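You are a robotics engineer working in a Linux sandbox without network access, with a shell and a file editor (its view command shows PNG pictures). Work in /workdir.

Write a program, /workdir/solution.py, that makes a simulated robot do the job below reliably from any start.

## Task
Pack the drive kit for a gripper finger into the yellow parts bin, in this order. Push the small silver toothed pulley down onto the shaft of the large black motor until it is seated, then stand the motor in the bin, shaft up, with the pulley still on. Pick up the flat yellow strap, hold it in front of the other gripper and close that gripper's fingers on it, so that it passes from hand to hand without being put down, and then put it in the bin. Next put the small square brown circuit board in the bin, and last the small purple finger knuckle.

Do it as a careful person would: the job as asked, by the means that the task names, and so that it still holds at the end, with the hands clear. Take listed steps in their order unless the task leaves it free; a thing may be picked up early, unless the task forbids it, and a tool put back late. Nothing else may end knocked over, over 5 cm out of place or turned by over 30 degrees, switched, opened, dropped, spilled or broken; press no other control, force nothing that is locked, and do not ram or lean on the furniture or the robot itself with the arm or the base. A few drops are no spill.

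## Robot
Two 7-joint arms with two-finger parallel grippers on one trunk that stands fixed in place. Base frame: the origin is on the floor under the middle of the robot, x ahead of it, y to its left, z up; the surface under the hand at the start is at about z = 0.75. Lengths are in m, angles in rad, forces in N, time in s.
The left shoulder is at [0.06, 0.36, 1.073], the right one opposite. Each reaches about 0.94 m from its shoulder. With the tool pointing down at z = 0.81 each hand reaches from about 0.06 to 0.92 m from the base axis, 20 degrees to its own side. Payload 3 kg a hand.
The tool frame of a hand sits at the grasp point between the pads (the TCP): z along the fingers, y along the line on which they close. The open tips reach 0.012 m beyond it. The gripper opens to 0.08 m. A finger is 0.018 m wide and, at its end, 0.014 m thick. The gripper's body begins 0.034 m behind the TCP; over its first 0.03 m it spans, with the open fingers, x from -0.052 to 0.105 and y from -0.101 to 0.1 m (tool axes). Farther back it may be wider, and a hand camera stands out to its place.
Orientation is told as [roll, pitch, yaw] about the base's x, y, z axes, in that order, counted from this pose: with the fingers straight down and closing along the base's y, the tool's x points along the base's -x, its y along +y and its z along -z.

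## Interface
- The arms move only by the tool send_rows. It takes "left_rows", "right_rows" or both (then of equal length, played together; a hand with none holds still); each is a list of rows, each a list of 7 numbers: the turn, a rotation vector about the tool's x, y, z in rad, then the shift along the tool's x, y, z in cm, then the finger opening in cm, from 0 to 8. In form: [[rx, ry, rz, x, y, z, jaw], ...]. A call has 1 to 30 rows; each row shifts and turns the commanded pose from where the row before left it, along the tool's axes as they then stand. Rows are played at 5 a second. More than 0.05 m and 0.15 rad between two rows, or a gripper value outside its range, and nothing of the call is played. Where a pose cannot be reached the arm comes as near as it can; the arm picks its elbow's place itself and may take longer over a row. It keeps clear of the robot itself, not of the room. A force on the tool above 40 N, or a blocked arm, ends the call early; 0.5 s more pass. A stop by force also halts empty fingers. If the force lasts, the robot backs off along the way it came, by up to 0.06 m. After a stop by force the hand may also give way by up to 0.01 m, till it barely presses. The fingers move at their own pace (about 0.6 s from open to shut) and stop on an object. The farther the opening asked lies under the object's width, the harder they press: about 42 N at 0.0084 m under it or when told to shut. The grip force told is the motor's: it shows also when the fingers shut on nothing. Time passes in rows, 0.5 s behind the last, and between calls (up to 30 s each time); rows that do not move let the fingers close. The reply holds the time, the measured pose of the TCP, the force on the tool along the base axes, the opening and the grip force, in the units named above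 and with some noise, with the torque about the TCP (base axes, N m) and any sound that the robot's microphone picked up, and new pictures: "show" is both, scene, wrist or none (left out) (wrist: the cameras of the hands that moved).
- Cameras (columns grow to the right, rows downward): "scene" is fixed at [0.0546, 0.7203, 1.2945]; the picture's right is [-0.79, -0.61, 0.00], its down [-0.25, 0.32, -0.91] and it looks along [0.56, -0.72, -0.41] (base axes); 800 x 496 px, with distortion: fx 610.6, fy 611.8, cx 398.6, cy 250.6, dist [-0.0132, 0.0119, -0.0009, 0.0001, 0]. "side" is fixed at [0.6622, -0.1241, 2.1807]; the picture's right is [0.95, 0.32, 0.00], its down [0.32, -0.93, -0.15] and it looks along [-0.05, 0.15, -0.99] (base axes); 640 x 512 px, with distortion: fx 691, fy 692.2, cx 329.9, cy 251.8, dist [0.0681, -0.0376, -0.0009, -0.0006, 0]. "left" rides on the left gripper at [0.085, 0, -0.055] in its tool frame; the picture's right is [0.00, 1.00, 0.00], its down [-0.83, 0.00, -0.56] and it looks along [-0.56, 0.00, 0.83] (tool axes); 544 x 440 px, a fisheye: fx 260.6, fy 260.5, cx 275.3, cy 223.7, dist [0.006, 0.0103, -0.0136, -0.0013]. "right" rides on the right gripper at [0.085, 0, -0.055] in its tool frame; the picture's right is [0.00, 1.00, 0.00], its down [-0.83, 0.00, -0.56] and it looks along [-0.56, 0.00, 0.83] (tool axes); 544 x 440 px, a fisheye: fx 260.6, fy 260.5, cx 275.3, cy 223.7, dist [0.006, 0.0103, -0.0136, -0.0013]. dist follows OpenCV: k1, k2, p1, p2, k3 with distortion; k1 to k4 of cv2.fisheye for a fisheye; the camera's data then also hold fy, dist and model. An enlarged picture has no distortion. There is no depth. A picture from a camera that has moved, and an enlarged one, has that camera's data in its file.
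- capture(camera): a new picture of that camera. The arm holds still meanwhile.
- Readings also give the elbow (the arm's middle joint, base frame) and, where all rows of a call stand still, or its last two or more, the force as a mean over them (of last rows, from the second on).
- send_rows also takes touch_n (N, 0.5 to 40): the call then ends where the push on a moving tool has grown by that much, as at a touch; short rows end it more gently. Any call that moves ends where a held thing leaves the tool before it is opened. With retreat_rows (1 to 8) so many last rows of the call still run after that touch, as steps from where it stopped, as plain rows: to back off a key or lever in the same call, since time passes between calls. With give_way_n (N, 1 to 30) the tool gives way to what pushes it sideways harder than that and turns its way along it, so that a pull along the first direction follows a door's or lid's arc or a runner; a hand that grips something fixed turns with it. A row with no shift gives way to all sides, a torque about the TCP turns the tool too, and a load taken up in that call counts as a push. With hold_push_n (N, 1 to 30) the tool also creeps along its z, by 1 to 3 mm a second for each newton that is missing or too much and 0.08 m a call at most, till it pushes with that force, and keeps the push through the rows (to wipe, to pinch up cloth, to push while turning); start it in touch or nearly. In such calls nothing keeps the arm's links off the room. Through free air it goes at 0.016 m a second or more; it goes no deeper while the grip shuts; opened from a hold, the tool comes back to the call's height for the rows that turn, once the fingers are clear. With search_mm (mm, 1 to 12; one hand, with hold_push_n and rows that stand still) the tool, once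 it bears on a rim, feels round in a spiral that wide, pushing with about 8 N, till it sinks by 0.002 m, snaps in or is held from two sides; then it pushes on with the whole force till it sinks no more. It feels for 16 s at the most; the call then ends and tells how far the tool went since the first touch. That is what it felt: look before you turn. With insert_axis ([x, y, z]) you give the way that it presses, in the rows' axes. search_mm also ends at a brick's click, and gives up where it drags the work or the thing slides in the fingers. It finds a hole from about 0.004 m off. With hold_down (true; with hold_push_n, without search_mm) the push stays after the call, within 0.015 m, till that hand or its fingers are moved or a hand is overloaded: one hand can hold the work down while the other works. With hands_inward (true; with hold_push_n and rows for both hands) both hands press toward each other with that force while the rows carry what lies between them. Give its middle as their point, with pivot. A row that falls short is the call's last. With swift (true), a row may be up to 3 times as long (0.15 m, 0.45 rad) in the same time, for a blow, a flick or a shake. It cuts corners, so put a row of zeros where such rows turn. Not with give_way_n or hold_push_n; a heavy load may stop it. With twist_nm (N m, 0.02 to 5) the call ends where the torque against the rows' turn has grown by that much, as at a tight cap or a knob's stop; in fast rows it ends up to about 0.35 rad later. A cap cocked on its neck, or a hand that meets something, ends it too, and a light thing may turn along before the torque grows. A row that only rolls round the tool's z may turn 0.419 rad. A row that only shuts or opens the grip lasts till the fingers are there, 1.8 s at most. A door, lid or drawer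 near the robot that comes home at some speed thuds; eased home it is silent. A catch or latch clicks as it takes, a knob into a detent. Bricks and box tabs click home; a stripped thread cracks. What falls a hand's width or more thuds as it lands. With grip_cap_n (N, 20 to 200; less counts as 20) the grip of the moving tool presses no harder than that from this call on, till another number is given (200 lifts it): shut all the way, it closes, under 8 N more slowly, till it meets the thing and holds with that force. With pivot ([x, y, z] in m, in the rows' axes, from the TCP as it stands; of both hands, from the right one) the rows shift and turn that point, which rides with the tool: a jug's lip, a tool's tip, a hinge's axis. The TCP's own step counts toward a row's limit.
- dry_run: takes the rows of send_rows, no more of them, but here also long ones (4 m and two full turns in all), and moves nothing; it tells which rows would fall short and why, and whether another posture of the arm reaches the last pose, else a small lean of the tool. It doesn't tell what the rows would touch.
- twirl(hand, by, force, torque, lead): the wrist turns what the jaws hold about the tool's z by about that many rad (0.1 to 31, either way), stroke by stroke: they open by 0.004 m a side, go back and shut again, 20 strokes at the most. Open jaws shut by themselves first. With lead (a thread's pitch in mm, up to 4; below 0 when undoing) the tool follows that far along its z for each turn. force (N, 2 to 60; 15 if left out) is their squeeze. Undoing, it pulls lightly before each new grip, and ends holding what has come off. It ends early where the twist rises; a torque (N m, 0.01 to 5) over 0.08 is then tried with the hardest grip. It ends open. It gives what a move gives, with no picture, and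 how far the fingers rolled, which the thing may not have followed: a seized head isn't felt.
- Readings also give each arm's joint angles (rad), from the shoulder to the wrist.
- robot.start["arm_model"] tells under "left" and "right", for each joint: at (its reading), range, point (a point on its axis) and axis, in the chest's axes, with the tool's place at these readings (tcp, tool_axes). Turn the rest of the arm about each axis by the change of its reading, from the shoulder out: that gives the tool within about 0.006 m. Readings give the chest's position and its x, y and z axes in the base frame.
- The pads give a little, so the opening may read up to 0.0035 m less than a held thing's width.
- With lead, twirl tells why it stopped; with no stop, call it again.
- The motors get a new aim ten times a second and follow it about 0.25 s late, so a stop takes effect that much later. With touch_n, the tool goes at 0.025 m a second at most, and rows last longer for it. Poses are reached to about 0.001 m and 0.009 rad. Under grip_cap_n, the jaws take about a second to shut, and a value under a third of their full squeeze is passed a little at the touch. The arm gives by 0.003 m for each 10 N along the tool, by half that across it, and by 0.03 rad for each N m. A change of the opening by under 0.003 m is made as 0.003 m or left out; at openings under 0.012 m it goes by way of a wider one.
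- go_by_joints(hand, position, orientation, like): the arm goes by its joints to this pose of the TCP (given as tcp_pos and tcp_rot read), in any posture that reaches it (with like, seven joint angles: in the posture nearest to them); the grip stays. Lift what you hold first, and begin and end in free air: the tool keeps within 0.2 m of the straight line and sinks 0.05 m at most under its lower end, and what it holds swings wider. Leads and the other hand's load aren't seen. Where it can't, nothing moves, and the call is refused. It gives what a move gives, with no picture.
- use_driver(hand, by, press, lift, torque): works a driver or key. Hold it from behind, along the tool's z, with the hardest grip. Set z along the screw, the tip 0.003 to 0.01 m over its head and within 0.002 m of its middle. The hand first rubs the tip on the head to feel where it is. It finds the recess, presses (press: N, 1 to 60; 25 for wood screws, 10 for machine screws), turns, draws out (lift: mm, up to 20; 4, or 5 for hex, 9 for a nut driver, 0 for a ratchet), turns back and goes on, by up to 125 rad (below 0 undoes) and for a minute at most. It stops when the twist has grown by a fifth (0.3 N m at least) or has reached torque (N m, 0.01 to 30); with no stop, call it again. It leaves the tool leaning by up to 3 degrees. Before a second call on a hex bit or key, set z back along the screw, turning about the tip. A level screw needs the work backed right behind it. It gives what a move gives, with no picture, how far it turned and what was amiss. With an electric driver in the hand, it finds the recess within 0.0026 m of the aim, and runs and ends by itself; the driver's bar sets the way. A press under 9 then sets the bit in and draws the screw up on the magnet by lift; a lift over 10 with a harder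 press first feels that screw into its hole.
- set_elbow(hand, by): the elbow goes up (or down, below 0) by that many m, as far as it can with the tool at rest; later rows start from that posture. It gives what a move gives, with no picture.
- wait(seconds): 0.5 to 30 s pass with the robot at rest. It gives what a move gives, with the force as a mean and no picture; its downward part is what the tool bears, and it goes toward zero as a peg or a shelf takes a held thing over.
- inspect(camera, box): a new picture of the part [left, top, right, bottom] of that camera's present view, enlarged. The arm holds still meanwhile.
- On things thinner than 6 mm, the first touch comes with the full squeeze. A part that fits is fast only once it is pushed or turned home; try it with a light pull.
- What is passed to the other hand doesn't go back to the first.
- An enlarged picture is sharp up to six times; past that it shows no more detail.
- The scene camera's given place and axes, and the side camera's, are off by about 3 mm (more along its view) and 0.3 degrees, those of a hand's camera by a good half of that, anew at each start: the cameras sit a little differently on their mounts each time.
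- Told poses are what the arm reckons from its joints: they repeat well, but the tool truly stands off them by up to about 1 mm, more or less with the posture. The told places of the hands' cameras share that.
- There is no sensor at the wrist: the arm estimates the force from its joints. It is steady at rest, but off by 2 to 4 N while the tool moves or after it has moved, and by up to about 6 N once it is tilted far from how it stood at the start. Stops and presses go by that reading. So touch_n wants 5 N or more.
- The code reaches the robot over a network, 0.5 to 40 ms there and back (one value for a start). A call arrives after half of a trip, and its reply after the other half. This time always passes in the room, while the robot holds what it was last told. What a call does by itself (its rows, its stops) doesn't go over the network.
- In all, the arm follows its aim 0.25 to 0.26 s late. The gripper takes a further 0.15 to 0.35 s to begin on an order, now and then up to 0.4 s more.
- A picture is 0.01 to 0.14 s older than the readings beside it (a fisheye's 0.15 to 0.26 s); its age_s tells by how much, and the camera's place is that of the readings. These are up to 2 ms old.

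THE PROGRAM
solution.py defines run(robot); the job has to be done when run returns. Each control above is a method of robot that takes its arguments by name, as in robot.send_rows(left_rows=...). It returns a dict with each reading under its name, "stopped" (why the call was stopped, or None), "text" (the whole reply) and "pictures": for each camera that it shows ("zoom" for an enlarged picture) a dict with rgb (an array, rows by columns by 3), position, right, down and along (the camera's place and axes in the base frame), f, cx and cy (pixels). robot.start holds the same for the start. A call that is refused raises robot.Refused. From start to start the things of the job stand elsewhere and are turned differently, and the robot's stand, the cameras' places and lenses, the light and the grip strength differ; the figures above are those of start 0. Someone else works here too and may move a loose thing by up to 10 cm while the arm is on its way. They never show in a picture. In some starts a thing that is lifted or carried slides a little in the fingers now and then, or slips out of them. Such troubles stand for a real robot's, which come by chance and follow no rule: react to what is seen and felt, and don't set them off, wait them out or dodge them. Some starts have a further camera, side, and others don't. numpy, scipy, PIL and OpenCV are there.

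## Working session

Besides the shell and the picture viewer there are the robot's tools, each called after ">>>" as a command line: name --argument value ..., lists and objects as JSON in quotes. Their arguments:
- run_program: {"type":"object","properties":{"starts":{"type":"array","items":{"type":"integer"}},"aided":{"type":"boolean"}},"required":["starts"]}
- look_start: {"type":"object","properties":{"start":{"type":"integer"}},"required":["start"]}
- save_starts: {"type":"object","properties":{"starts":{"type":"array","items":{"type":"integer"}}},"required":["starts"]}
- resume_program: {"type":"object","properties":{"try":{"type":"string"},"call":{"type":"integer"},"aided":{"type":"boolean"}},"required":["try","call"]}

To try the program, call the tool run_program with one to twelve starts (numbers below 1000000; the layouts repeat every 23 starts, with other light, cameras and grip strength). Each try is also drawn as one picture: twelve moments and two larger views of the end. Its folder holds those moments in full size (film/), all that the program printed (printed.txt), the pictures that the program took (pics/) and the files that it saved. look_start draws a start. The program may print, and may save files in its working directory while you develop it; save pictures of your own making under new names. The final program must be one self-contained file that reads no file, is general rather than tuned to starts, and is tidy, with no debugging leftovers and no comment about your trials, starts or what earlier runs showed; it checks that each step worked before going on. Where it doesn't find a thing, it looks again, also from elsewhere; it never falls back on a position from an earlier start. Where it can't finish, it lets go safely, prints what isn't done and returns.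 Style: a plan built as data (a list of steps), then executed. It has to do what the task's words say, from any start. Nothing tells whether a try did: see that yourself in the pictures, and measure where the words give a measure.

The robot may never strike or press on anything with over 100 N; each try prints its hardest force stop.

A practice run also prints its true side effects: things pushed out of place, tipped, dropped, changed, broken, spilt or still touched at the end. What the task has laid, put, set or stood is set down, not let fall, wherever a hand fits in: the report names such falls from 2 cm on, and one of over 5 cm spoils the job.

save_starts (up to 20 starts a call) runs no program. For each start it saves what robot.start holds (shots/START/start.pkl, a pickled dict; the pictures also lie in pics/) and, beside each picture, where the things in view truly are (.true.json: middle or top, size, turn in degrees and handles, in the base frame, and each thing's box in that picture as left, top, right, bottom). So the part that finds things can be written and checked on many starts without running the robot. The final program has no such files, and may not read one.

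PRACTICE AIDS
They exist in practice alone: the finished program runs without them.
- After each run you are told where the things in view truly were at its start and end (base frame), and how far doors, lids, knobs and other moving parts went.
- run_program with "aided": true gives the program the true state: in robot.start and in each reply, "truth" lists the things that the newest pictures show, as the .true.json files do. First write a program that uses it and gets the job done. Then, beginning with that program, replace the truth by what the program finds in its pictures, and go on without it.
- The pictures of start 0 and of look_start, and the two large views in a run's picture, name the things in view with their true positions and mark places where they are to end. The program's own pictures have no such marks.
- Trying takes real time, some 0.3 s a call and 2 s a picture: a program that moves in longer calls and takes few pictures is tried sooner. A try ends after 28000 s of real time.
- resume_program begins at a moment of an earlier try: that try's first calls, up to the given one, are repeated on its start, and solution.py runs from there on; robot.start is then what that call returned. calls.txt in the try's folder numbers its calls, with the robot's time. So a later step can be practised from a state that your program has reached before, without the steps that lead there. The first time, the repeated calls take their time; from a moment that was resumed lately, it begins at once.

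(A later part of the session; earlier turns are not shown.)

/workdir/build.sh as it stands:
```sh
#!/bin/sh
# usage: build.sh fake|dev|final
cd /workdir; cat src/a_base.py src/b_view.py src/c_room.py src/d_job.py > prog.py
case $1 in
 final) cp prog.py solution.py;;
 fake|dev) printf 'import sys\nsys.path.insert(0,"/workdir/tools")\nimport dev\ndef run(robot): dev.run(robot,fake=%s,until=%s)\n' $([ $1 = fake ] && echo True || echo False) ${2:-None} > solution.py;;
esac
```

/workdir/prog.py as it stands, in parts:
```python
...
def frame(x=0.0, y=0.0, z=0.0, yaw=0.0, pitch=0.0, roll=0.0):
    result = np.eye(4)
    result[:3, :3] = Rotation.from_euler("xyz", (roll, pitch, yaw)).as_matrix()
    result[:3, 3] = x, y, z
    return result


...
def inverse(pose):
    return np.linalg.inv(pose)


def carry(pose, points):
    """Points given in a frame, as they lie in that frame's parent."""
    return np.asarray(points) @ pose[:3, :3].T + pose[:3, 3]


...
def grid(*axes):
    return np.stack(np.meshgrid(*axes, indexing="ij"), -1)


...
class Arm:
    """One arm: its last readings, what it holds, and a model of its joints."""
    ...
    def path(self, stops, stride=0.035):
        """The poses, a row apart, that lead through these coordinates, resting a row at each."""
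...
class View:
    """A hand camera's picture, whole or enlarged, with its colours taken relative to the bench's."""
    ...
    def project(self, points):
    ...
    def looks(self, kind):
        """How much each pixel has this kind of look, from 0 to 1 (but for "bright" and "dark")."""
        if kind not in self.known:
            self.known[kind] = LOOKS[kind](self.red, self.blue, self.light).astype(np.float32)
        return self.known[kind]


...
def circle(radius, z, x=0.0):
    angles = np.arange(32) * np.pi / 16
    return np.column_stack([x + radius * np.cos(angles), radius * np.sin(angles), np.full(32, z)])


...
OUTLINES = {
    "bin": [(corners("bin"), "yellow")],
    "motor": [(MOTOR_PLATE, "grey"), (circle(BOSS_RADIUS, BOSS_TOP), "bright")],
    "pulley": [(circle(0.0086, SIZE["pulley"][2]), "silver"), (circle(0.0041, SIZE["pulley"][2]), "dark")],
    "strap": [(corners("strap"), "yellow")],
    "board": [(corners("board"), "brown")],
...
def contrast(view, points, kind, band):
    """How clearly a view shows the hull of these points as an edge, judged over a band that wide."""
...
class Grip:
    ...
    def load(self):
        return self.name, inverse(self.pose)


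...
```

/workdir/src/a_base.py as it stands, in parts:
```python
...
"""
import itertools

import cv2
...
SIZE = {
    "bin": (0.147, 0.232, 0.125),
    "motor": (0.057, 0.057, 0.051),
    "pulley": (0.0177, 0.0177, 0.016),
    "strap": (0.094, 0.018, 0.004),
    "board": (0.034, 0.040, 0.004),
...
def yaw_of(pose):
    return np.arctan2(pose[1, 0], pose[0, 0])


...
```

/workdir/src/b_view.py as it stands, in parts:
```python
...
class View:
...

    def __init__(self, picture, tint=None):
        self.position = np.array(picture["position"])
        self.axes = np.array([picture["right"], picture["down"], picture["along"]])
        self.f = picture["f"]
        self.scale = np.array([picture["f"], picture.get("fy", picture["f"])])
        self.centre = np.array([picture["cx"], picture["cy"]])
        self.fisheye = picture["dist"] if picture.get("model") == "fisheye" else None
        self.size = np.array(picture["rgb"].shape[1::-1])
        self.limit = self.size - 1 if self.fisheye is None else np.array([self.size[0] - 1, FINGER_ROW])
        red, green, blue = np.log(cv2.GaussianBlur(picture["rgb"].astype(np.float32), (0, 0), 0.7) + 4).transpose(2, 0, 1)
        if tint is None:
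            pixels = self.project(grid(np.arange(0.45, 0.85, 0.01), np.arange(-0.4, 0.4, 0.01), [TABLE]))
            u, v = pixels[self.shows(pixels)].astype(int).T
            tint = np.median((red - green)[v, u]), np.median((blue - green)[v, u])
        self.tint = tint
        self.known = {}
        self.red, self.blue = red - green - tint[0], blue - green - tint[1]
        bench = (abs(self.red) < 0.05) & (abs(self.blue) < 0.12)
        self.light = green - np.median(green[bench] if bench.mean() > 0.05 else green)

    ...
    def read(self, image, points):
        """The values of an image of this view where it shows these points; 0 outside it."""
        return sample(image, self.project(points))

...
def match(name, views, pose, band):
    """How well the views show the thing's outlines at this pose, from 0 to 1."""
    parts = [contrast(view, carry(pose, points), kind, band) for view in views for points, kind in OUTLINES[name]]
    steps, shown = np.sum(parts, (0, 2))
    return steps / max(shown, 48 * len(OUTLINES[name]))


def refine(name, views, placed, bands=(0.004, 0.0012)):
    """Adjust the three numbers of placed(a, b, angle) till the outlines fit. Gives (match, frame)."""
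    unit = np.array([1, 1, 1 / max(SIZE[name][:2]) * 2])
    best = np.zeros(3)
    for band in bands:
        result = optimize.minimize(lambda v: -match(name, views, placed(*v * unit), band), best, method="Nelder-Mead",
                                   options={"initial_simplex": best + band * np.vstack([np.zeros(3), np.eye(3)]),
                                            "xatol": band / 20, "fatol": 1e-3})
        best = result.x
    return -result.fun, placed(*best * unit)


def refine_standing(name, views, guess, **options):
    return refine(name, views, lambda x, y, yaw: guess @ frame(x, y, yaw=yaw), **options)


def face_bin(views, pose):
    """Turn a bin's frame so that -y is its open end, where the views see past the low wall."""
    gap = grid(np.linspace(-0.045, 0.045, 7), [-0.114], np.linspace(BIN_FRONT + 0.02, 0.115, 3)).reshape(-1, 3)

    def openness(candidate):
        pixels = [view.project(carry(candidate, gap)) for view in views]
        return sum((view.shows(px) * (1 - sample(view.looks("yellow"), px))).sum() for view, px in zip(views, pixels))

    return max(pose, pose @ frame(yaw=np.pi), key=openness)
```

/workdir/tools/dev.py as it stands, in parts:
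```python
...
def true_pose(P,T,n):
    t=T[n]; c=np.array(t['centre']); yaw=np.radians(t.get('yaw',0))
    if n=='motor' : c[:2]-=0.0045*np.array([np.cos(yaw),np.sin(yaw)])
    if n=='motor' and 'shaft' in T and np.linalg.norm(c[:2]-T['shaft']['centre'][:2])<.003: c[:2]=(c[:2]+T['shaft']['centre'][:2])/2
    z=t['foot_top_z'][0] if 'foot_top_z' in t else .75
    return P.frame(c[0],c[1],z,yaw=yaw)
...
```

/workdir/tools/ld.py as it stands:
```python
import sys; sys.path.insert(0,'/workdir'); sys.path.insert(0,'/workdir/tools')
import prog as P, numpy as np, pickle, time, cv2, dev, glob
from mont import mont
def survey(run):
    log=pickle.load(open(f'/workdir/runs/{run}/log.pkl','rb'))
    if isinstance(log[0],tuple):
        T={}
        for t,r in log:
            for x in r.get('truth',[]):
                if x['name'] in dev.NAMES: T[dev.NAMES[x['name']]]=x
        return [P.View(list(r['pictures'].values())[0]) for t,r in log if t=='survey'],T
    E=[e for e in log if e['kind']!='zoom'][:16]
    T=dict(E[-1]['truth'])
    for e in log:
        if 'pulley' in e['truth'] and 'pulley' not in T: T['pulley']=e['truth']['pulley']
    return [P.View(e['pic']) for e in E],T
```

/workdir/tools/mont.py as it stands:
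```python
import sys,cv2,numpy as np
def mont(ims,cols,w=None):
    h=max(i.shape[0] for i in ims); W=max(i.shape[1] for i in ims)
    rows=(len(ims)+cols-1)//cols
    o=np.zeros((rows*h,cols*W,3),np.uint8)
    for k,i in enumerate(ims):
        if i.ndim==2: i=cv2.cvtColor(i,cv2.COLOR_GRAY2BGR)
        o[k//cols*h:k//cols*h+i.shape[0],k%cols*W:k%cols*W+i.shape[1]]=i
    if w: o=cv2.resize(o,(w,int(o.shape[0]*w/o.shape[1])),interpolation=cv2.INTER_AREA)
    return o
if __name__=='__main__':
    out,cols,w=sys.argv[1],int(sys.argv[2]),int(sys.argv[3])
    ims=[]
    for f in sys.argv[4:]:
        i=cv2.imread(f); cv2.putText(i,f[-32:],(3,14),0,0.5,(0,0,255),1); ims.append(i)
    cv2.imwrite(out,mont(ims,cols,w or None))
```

View /workdir/v/a.png

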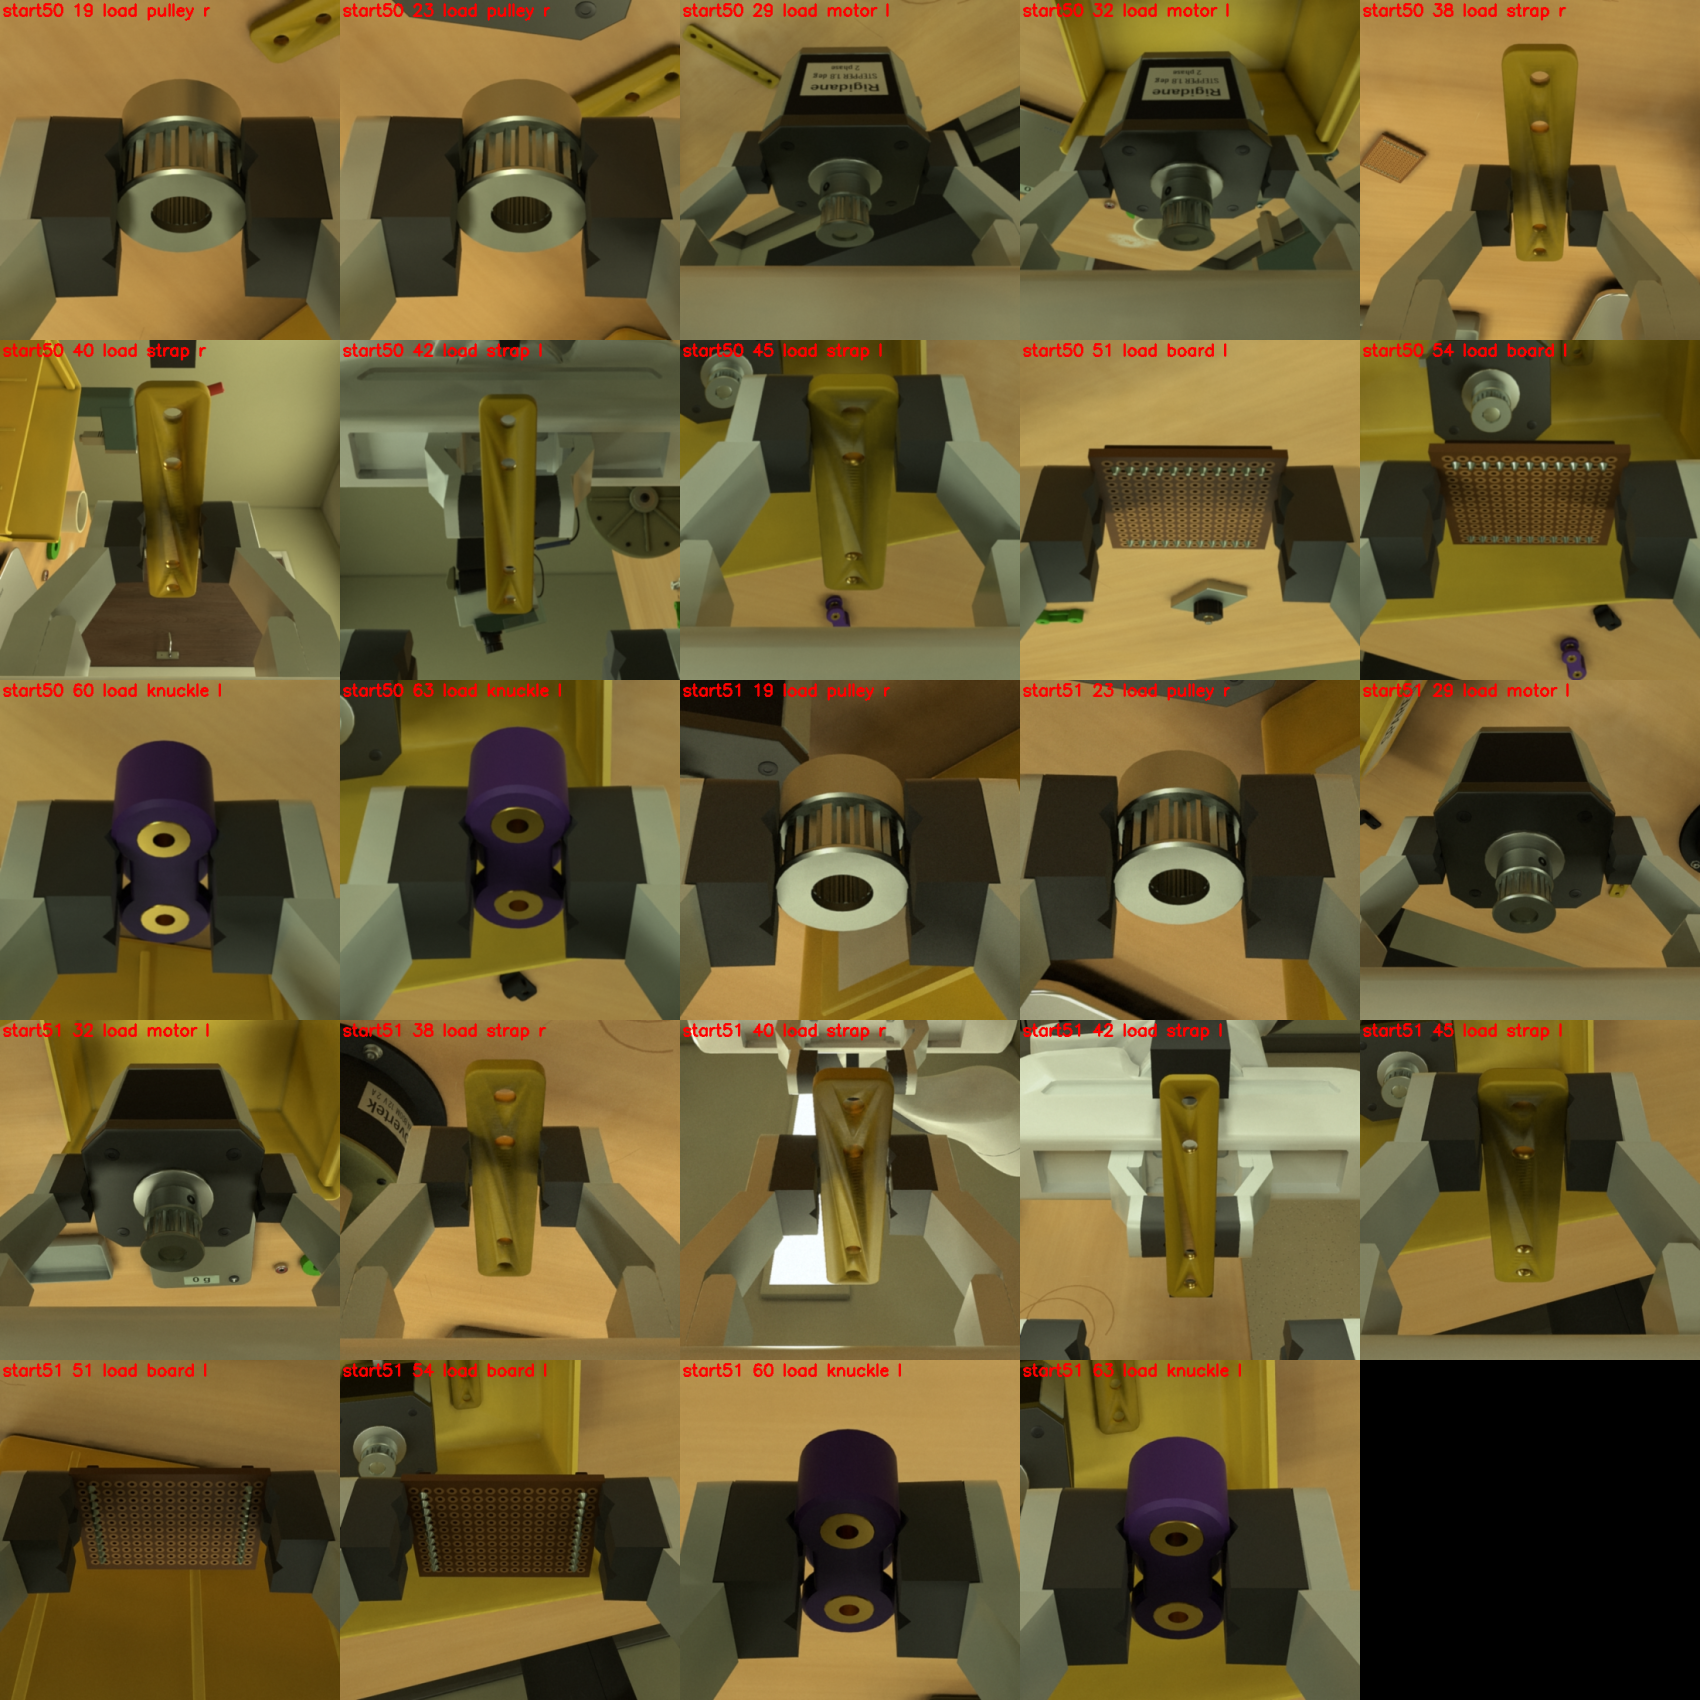

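View /workdir/v/b.png

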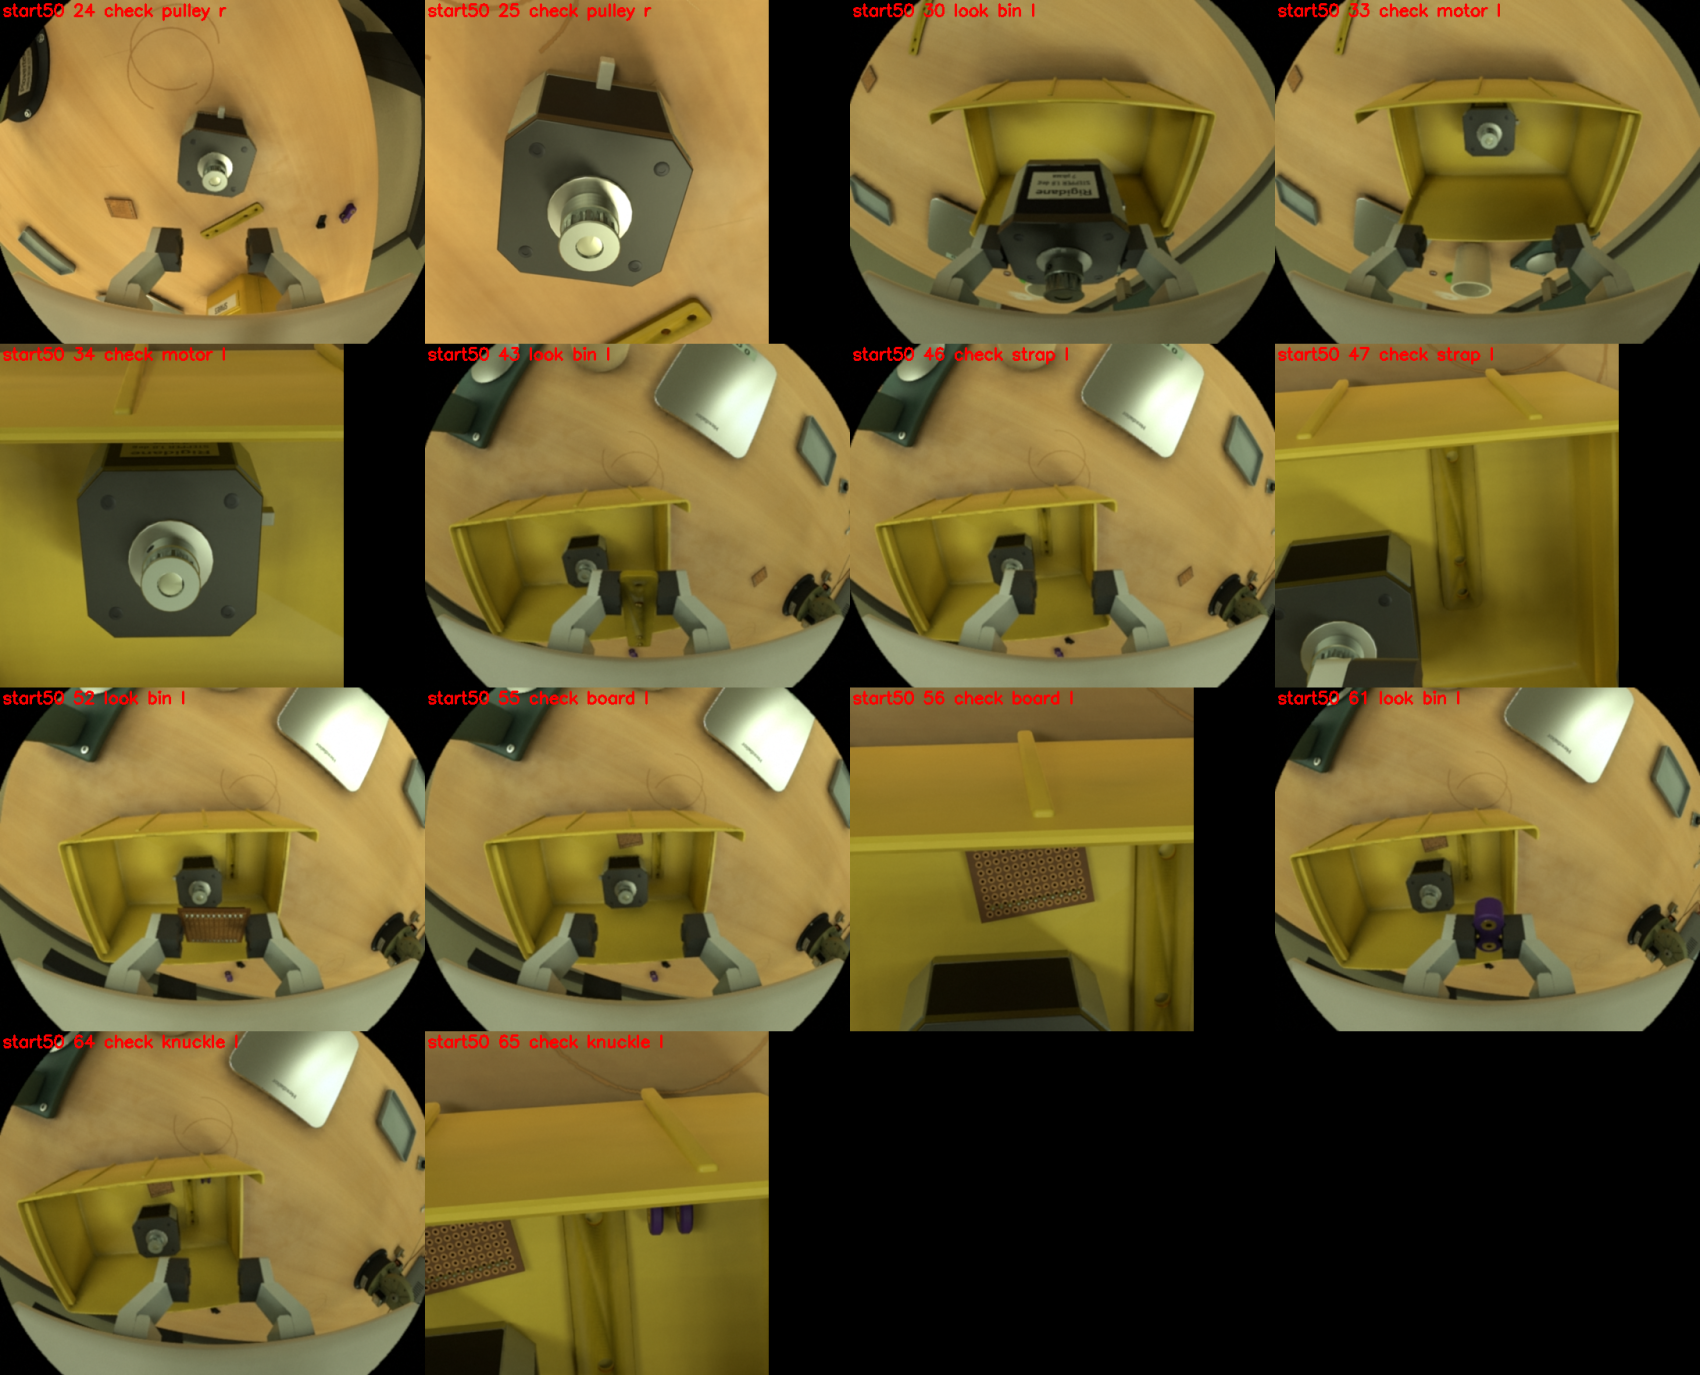

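```bash
cd /workdir; cat > tools/f1.py <<'E'
import sys; sys.path.insert(0,'/workdir/tools')
from ld import *
ims=[]
for s,h in((0,'left'),(1,'right'),(5,'right')):
    st=pickle.load(open(f'shots/{s}/start.pkl','rb')); a=P.Arm(h,st); v=P.View(st['pictures'][h]); K=5
    im=cv2.resize(st['pictures'][h]['rgb'][270:400,120:430,::-1],None,fx=K,fy=K,interpolation=cv2.INTER_CUBIC)
    for sg in(1,):
        pts=P.grid((-.009,.009),sg*(a.width/2+np.array([0,.008])),(-.006,.012)).reshape(-1,3)
        for p in (v.project(P.carry(a.pose,pts))-(120,270)+.5)*K: cv2.circle(im,tuple(p.astype(int)),2,(0,0,255),-1)
    ims.append(im[:450]); print(a.width, P.carry(P.inverse(a.pose),v.position))
cv2.imwrite('v/a.png',mont(ims,1))
E
python tools/f1.py
```

```text
0.08 [ 8.59008134e-02  8.73985246e-05 -5.49001148e-02]
0.08 [ 0.08598983  0.0013     -0.05517209]
0.08 [ 0.0853  0.0009 -0.0552]
```

View /workdir/v/a.png

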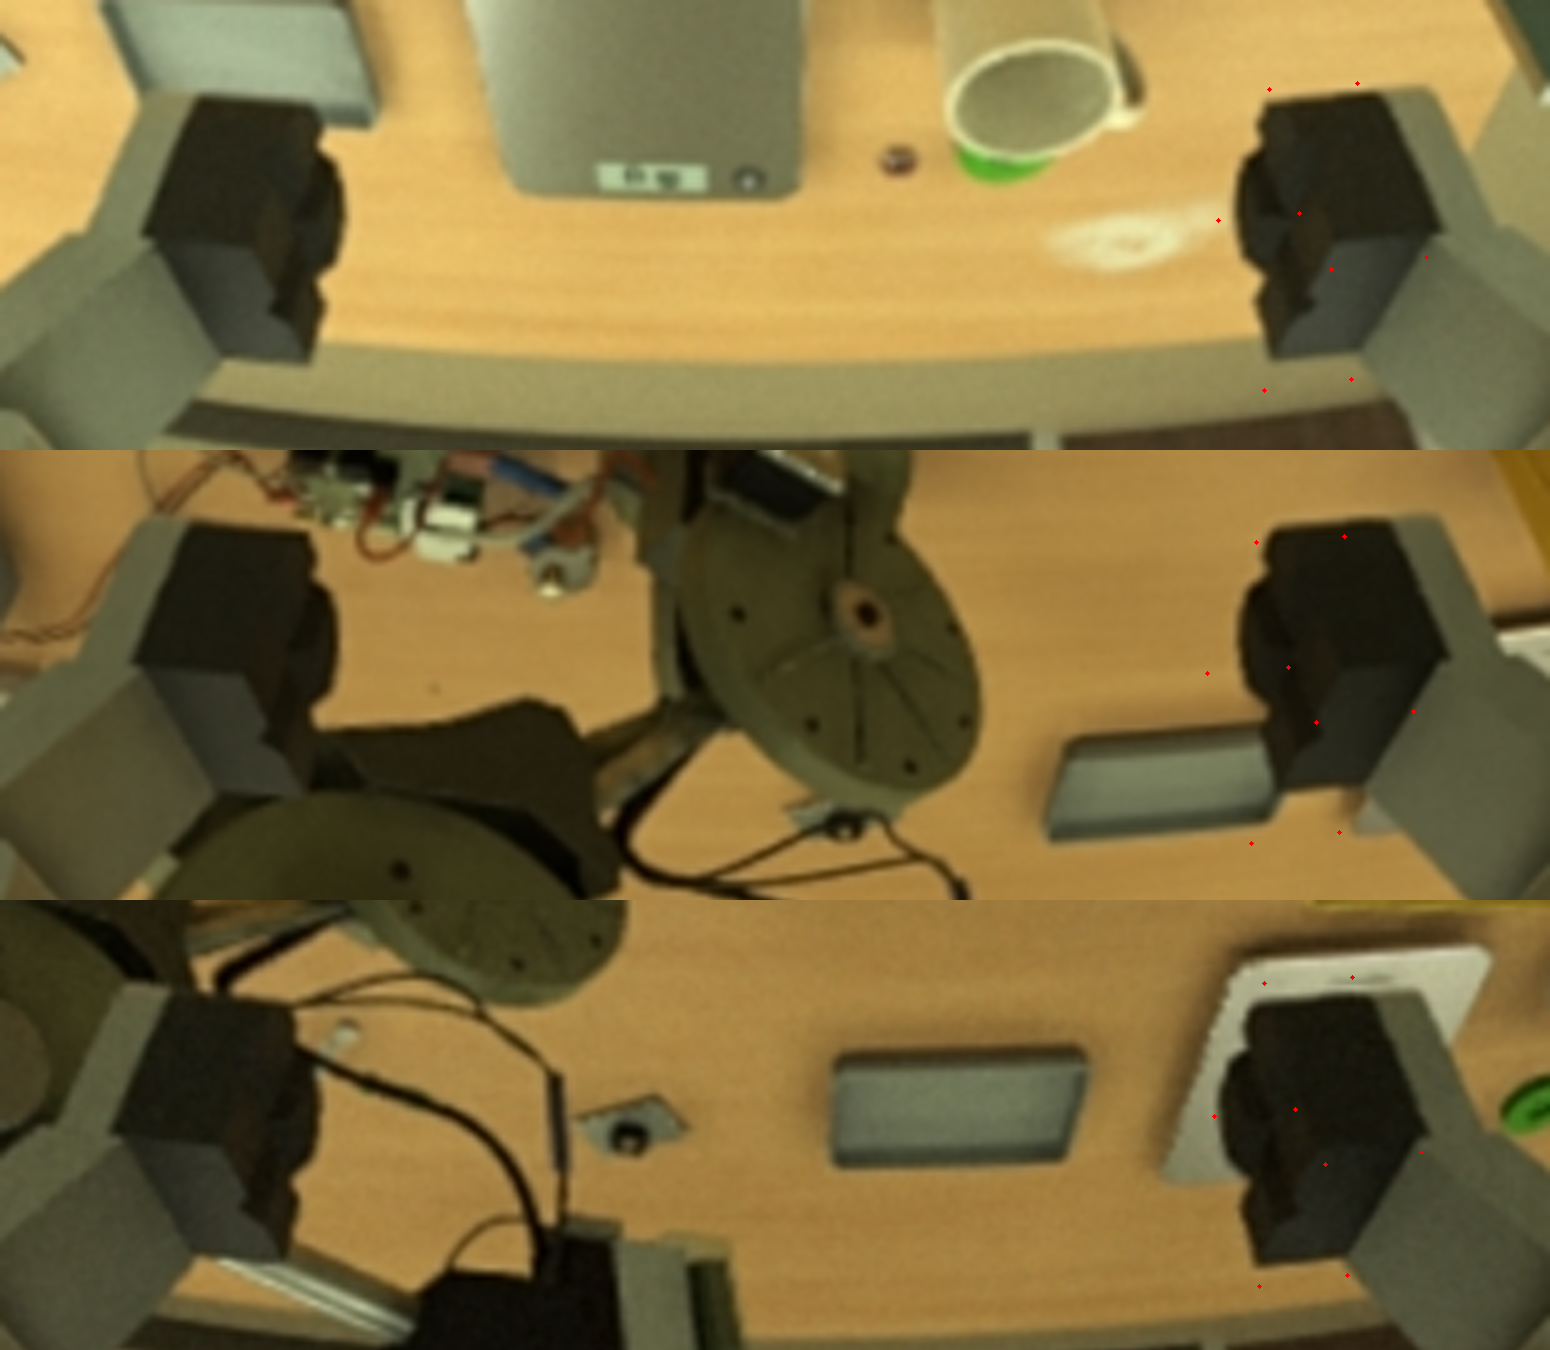

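```bash
cd /workdir; cat > tools/f2.py <<'E'
import sys; sys.path.insert(0,'/workdir/tools')
from ld import *
from scipy import optimize
np.set_printoptions(suppress=True,precision=4,linewidth=150)
D=[]
for s in range(40):
    st=pickle.load(open(f'shots/{s}/start.pkl','rb'))
    for h in('left','right'):
        v=P.View(st['pictures'][h]); v.limit=v.size-1; D.append((v,P.Arm(h,st).pose))
PAD=np.array([(.0087,.0,.0112),(.0087,.0105,.0112),(.0087,.0105,-.003),(-.0087,.0105,-.003),(-.0087,.001,-.003),(-.0045,0,-.003),(-.0045,0,.0112)])
def score(v,pose,pad,d,band):
    return sum(P.contrast(v,P.carry(pose,(pad+(0,.04,0))*(1,s,1)-d),'dark',band)[0].mean() for s in(1,-1))/2
def fit(v,pose,pad):
    b=np.zeros(3)
    for band in(.003,.001):
        r=optimize.minimize(lambda d:-score(v,pose,pad,d,band),b,method='Nelder-Mead',options=dict(initial_simplex=b+band*np.vstack([np.zeros(3),np.eye(3)]),xatol=band/20,fatol=1e-3)); b=r.x
    return b,-r.fun
for it in range(3):
    F=[fit(v,p,PAD) for v,p in D]; d=np.array([f[0] for f in F]); sc=np.array([f[1] for f in F]); g=sc>np.percentile(sc,15)
    print(d[g].mean(0)*1000,d[g].std(0)*1000,np.percentile(sc,[0,10,50,90]))
    m=d[g].mean(0)*(1,0,1); PAD=PAD-m; d=d-m
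    use=np.argsort(-sc)[:30]
    for rnd in range(2):
      for i in range(len(PAD)):
        def f(u):
            p=PAD.copy(); p[i,1:]+=u/1000; return -np.mean([score(*D[k],p,d[k],.001) for k in use])
        r=optimize.minimize(f,[0,0],method='Nelder-Mead',options=dict(initial_simplex=[[0,0],[.5,0],[0,.5]],xatol=.05,fatol=1e-3)); PAD[i,1:]+=r.x/1000
    print(PAD.round(4).tolist())
E
time python tools/f2.py
```

```text
[2.0641 0.1708 0.5325] [1.8656 1.3537 2.0958] [0.6877 0.7515 0.8874 0.9161]
[[0.0066, 0.0001, 0.0113], [0.0066, 0.0104, 0.0111], [0.0066, 0.0109, -0.0029], [-0.0108, 0.0096, -0.0041], [-0.0108, 0.0015, -0.0035], [-0.0066, 0.0005, -0.0061], [-0.0066, 0.0002, 0.0112]]
[ 0.0633  0.1736 -0.0148] [1.8643 1.3633 2.1009] [0.688  0.7638 0.9151 0.9422]
[[0.0066, 0.0, 0.0114], [0.0066, 0.0104, 0.0111], [0.0066, 0.0109, -0.0029], [-0.0108, 0.0096, -0.0041], [-0.0108, 0.0014, -0.0035], [-0.0066, 0.0005, -0.0061], [-0.0066, 0.0002, 0.0112]]
[-0.0158  0.173   0.0086] [1.8577 1.3575 2.0963] [0.6873 0.7637 0.9157 0.9427]
[[0.0066, 0.0, 0.0114], [0.0066, 0.0104, 0.0111], [0.0066, 0.0109, -0.0029], [-0.0108, 0.0096, -0.0041], [-0.0108, 0.0014, -0.0035], [-0.0066, 0.0006, -0.0062], [-0.0066, 0.0002, 0.0112]]
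real	0m15.731s
user	0m15.526s
sys	0m0.364s
```

```bash
cd /workdir; python - <<'E'
import re
s=open('src/b_view.py').read()
s=s.replace('''    def __init__(self, picture, tint=None):
        self.position = np.array(picture["position"])
        self.axes = np.array([picture["right"], picture["down"], picture["along"]])
''','''    def __init__(self, picture, tint=None, correction=(0, 0, 0)):
        self.position = np.add(picture["position"], correction)
        self.axes = np.array([picture["right"], picture["down"], picture["along"]])
''')
s=s.replace('''def refine(name, views, placed, bands=(0.004, 0.0012)):
    """Adjust the three numbers of placed(a, b, angle) till the outlines fit. Gives (match, frame)."""
    unit = np.array([1, 1, 1 / max(SIZE[name][:2]) * 2])
    best = np.zeros(3)
    for band in bands:
        result = optimize.minimize(lambda v: -match(name, views, placed(*v * unit), band), best, method="Nelder-Mead",
                                   options={"initial_simplex": best + band * np.vstack([np.zeros(3), np.eye(3)]),
                                            "xatol": band / 20, "fatol": 1e-3})
        best = result.x
    return -result.fun, placed(*best * unit)
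''','''def climb(score, bands):
    """The three lengths that make score(lengths, band) highest, from coarse to fine. Gives (score, lengths)."""
    best = np.zeros(3)
    for band in bands:
        result = optimize.minimize(lambda lengths: -score(lengths, band), best, method="Nelder-Mead",
                                   options={"initial_simplex": best + band * np.vstack([np.zeros(3), np.eye(3)]),
                                            "xatol": band / 20, "fatol": 1e-3})
        best = result.x
    return -result.fun, best


def refine(name, views, placed, bands):
    """Adjust the three numbers of placed(a, b, angle) till the outlines fit. Gives (match, frame)."""
    unit = np.array([1, 1, 2 / max(SIZE[name][:2])])
    fit, best = climb(lambda lengths, band: match(name, views, placed(*lengths * unit), band), bands)
    return fit, placed(*best * unit)
''')
s=s.replace('''def face_bin(''','''# The outline that a finger's dark pad shows to the hand's camera, with the jaws wide open.
PAD = np.array([(6.6, 40, 11.4), (6.6, 50.4, 11.1), (6.6, 50.9, -2.9), (-10.8, 49.6, -4.1), (-10.8, 41.4, -3.5),
                (-6.6, 40.6, -6.2), (-6.6, 40.2, 11.2)]) / 1000


def mount_error(view, pose):
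    """How far a camera truly sits from its told place, in the tool's axes, judged by the open fingers."""
    view = copy.copy(view)
    view.limit = view.size - 1
    return climb(lambda error, band: sum(contrast(view, carry(pose, pad - error), "dark", band)[0].mean()
                                         for pad in (PAD, PAD * (1, -1, 1))), (0.003, 0.001))[1]


def face_bin(''')
open('src/b_view.py','w').write(s)
s=open('src/a_base.py').read()
s=s.replace('import itertools\n','import copy\nimport itertools\n')
open('src/a_base.py','w').write(s)
E
./build.sh fake
cat > tools/f3.py <<'E'
import sys; sys.path.insert(0,'/workdir/tools')
from ld import *
np.set_printoptions(suppress=True,precision=1,linewidth=150)
for run in sys.argv[1:]:
    log=pickle.load(open(f'/workdir/runs/{run}/log.pkl','rb')); M={}
    for h in('left','right'):
        d=np.array([P.mount_error(P.View(e['pic']),e['arms'][h]['pose']) for e in log[:16] if e['cam']==h]); M[h]=np.median(d,0); print(run,h,M[h]*1000,d.std(0)*1000)
    for k,(e,z) in enumerate(zip(log,log[1:])):
        if e['tag'].startswith('look') and z['kind']=='zoom' and z['tag']==e['tag']:
            n=e['tag'].split()[1]; t=dev.true_pose(P,z['truth'],n); h=e['cam']; o=[]
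            for c in(0,1):
                v=P.View(z['pic'],e['tint'][h],c*e['arms'][h]['pose'][:3,:3]@M[h])
                f,p=P.refine_standing(n,[v],t,bands=(.003,.002,.0007)); o+=[round(f,2),(p-t)[:2,3]*1000,round(np.degrees(P.yaw_of(p)-P.yaw_of(t)))]
            print('  ',k,n,h,*o)
E
python tools/f3.py 012_start50 012_start51
```

```text
012_start50 left [-1.4  0.5 -0.1] [0.9 0.5 0.3]
012_start50 right [-1.1 -0.1  0.2] [0.8 1.1 0.2]
   16 pulley right 0.8 [-0.4  1.2] -3 0.81 [0.2 2. ] 8
   20 motor right 0.56 [-0.4 -0.2] -4 0.56 [-0.   0.7] 4
   26 motor left 0.49 [ 4.3 -1.4] -3 0.49 [ 2.7 -1. ] -3
   35 strap right 0.73 [0.2 2. ] 0 0.73 [1.2 2. ] 0
   48 board left 0.72 [-0.8  1.3] 0 0.69 [1.  0.8] 0
   57 knuckle left 0.6 [ 0.2 -1.3] 1 0.6 [0.8 0.1] 1
012_start51 left [-2.3  1.7  2. ] [0.8 0.7 0.2]
012_start51 right [-0.9 -0.3 -1.6] [0.8 1.  0.2]
   16 pulley right 0.86 [-2.7 -1.6] 24 0.84 [-1.1 -0.5] 11
   20 motor right 0.49 [-3.5 -4.1] -6 0.53 [-2. -3.] 7
   26 motor left 0.62 [-0.9  2. ] 0 0.53 [-0.3 -0. ] 3
   35 strap right 0.72 [-0.6 -1. ] 1 0.72 [ 0.8 -0.8] 1
   48 board left 0.69 [-1.2 -0.3] 0 0.75 [-0.2  1.3] 0
   57 knuckle left 0.71 [-1.6 -0.3] 0 0.63 [-0.4  1.5] 0
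```

```bash
cd /workdir; cat > tools/f4.py <<'E'
import sys; sys.path.insert(0,'/workdir/tools')
from ld import *
ims=[]
for run,k in(('012_start50',21),('012_start50',27),('012_start51',21),('012_start51',27)):
    log=pickle.load(open(f'/workdir/runs/{run}/log.pkl','rb')); z=log[k]; h=z['cam']
    v=P.View(z['pic'],z['tint'][h]); t=dev.true_pose(P,z['truth'],'motor'); im=z['pic']['rgb'][...,::-1].copy()
    for pts,_ in P.OUTLINES['motor']:
        cv2.polylines(im,[cv2.convexHull(v.project(P.carry(t,pts)).astype(np.int32))],True,(0,0,255),1)
    ims+=[im,(v.looks('grey')*255).astype(np.uint8),np.clip(128+v.light*60,0,255).astype(np.uint8),np.clip(128+v.red*300,0,255).astype(np.uint8)]; print(im.shape,v.f)
cv2.imwrite('v/a.png',mont(ims,4,1600))
E
python tools/f4.py
```

```text
(544, 544, 3) 710.1
(544, 544, 3) 868.6
(544, 544, 3) 704.1
(544, 544, 3) 940.8
```

View /workdir/v/a.png

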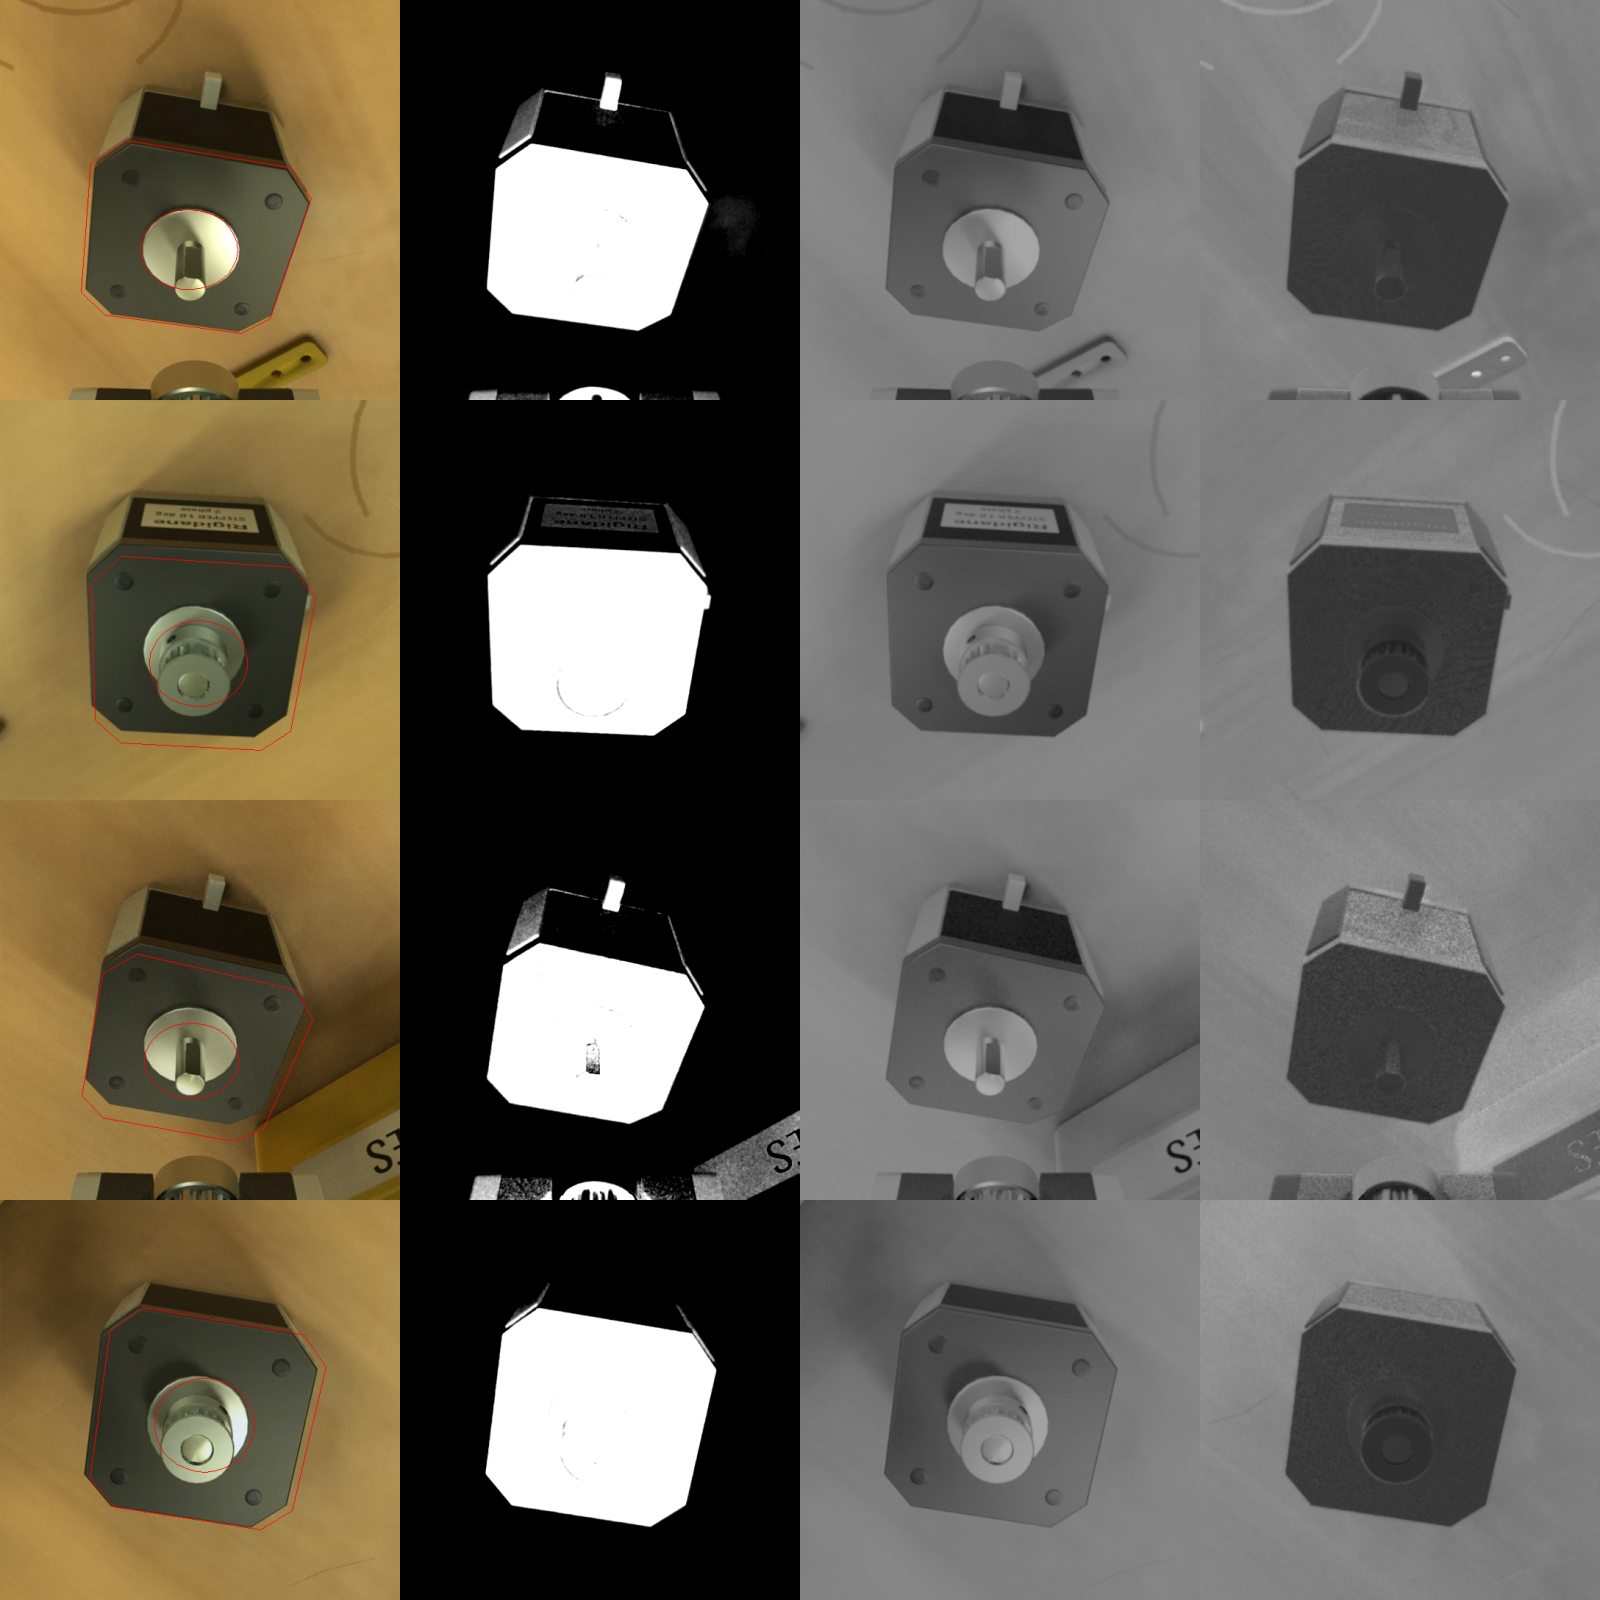

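```bash
cd /workdir; cat > tools/f5.py <<'E'
import sys; sys.path.insert(0,'/workdir/tools')
from ld import *
from scipy import optimize
np.set_printoptions(suppress=True,precision=2,linewidth=150)
def looks(runs):
  for run in runs:
    log=pickle.load(open(f'/workdir/runs/{run}/log.pkl','rb')); M={}
    for h in('left','right'): M[h]=np.median([P.mount_error(P.View(e['pic']),e['arms'][h]['pose']) for e in log[:16] if e['cam']==h],0)
    for k,(e,z) in enumerate(zip(log,log[1:])):
        if e['tag'].startswith('look') and z['kind']=='zoom' and z['tag']==e['tag']:
            n=e['tag'].split()[1]; h=e['cam']; yield n,P.View(z['pic'],e['tint'][h],e['arms'][h]['pose'][:3,:3]@M[h]),dev.true_pose(P,z['truth'],n)
shape={'motor':lambda a,b:np.array([(sx*p,sy*q,.051) for sx in(-1,1) for sy in(-1,1) for p,q in((.0276+a,.0205+b),(.0205+b,.0276+a))]),
 'strap':lambda a,b:P.grid((-.047-a,.047+a),(-.009-b,.009+b),(0,.004)).reshape(-1,3),'board':lambda a,b:P.grid((-.017-a,.017+a),(-.02-b,.02+b),(0.002,.004)).reshape(-1,3),
 'knuckle':lambda a,b:np.vstack([P.circle(.007+b,z,x) for x in(-.009-a,.009+a) for z in(0,.012)]),'pulley':lambda a,b:P.circle(.0086+a,.016)}
for n,v,t in looks(sys.argv[1:]):
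    x=np.zeros(5); kind=P.OUTLINES[n][0][1]
    for band in(.004,.002,.001,.0005):
        f=lambda u:-P.contrast(v,P.carry(t@P.frame(u[0],u[1],yaw=u[2]/.03),shape[n](*u[3:])),kind,band)[0].mean()
        r=optimize.minimize(f,x,method='Nelder-Mead',options=dict(initial_simplex=x+band*np.vstack([np.zeros(5),np.eye(5)]),xatol=2e-5,fatol=1e-4)); x=r.x
    print(n,round(-r.fun,2),x*1000)
E
python tools/f5.py 012_start50 012_start51 | sort
```

```text
board 0.79 [ 0.55 -1.33  0.19  0.28  0.14]
board 0.8 [-1.23  0.24  0.23  0.08  0.12]
knuckle 0.59 [-0.59  0.51  0.38 -0.23 -0.03]
knuckle 0.65 [ 0.49 -1.53  0.13 -0.26 -0.06]
motor 0.81 [ 0.23 -0.14  0.17  0.2  -0.98]
motor 0.81 [-1.09  2.72  0.29  0.08 -1.03]
motor 0.82 [ 3.16  1.5   0.44 -0.42 -1.34]
motor 0.82 [-0.61 -0.49  0.03  0.02 -1.05]
pulley 0.34 [-2.02  2.79 -0.3   2.01  4.81]
pulley 0.7 [ 1.75 -0.04 -2.06  0.24  3.78]
strap 0.71 [1.41 1.82 0.08 0.02 0.14]
strap 0.72 [-0.24  1.    0.43 -0.25  0.14]
```

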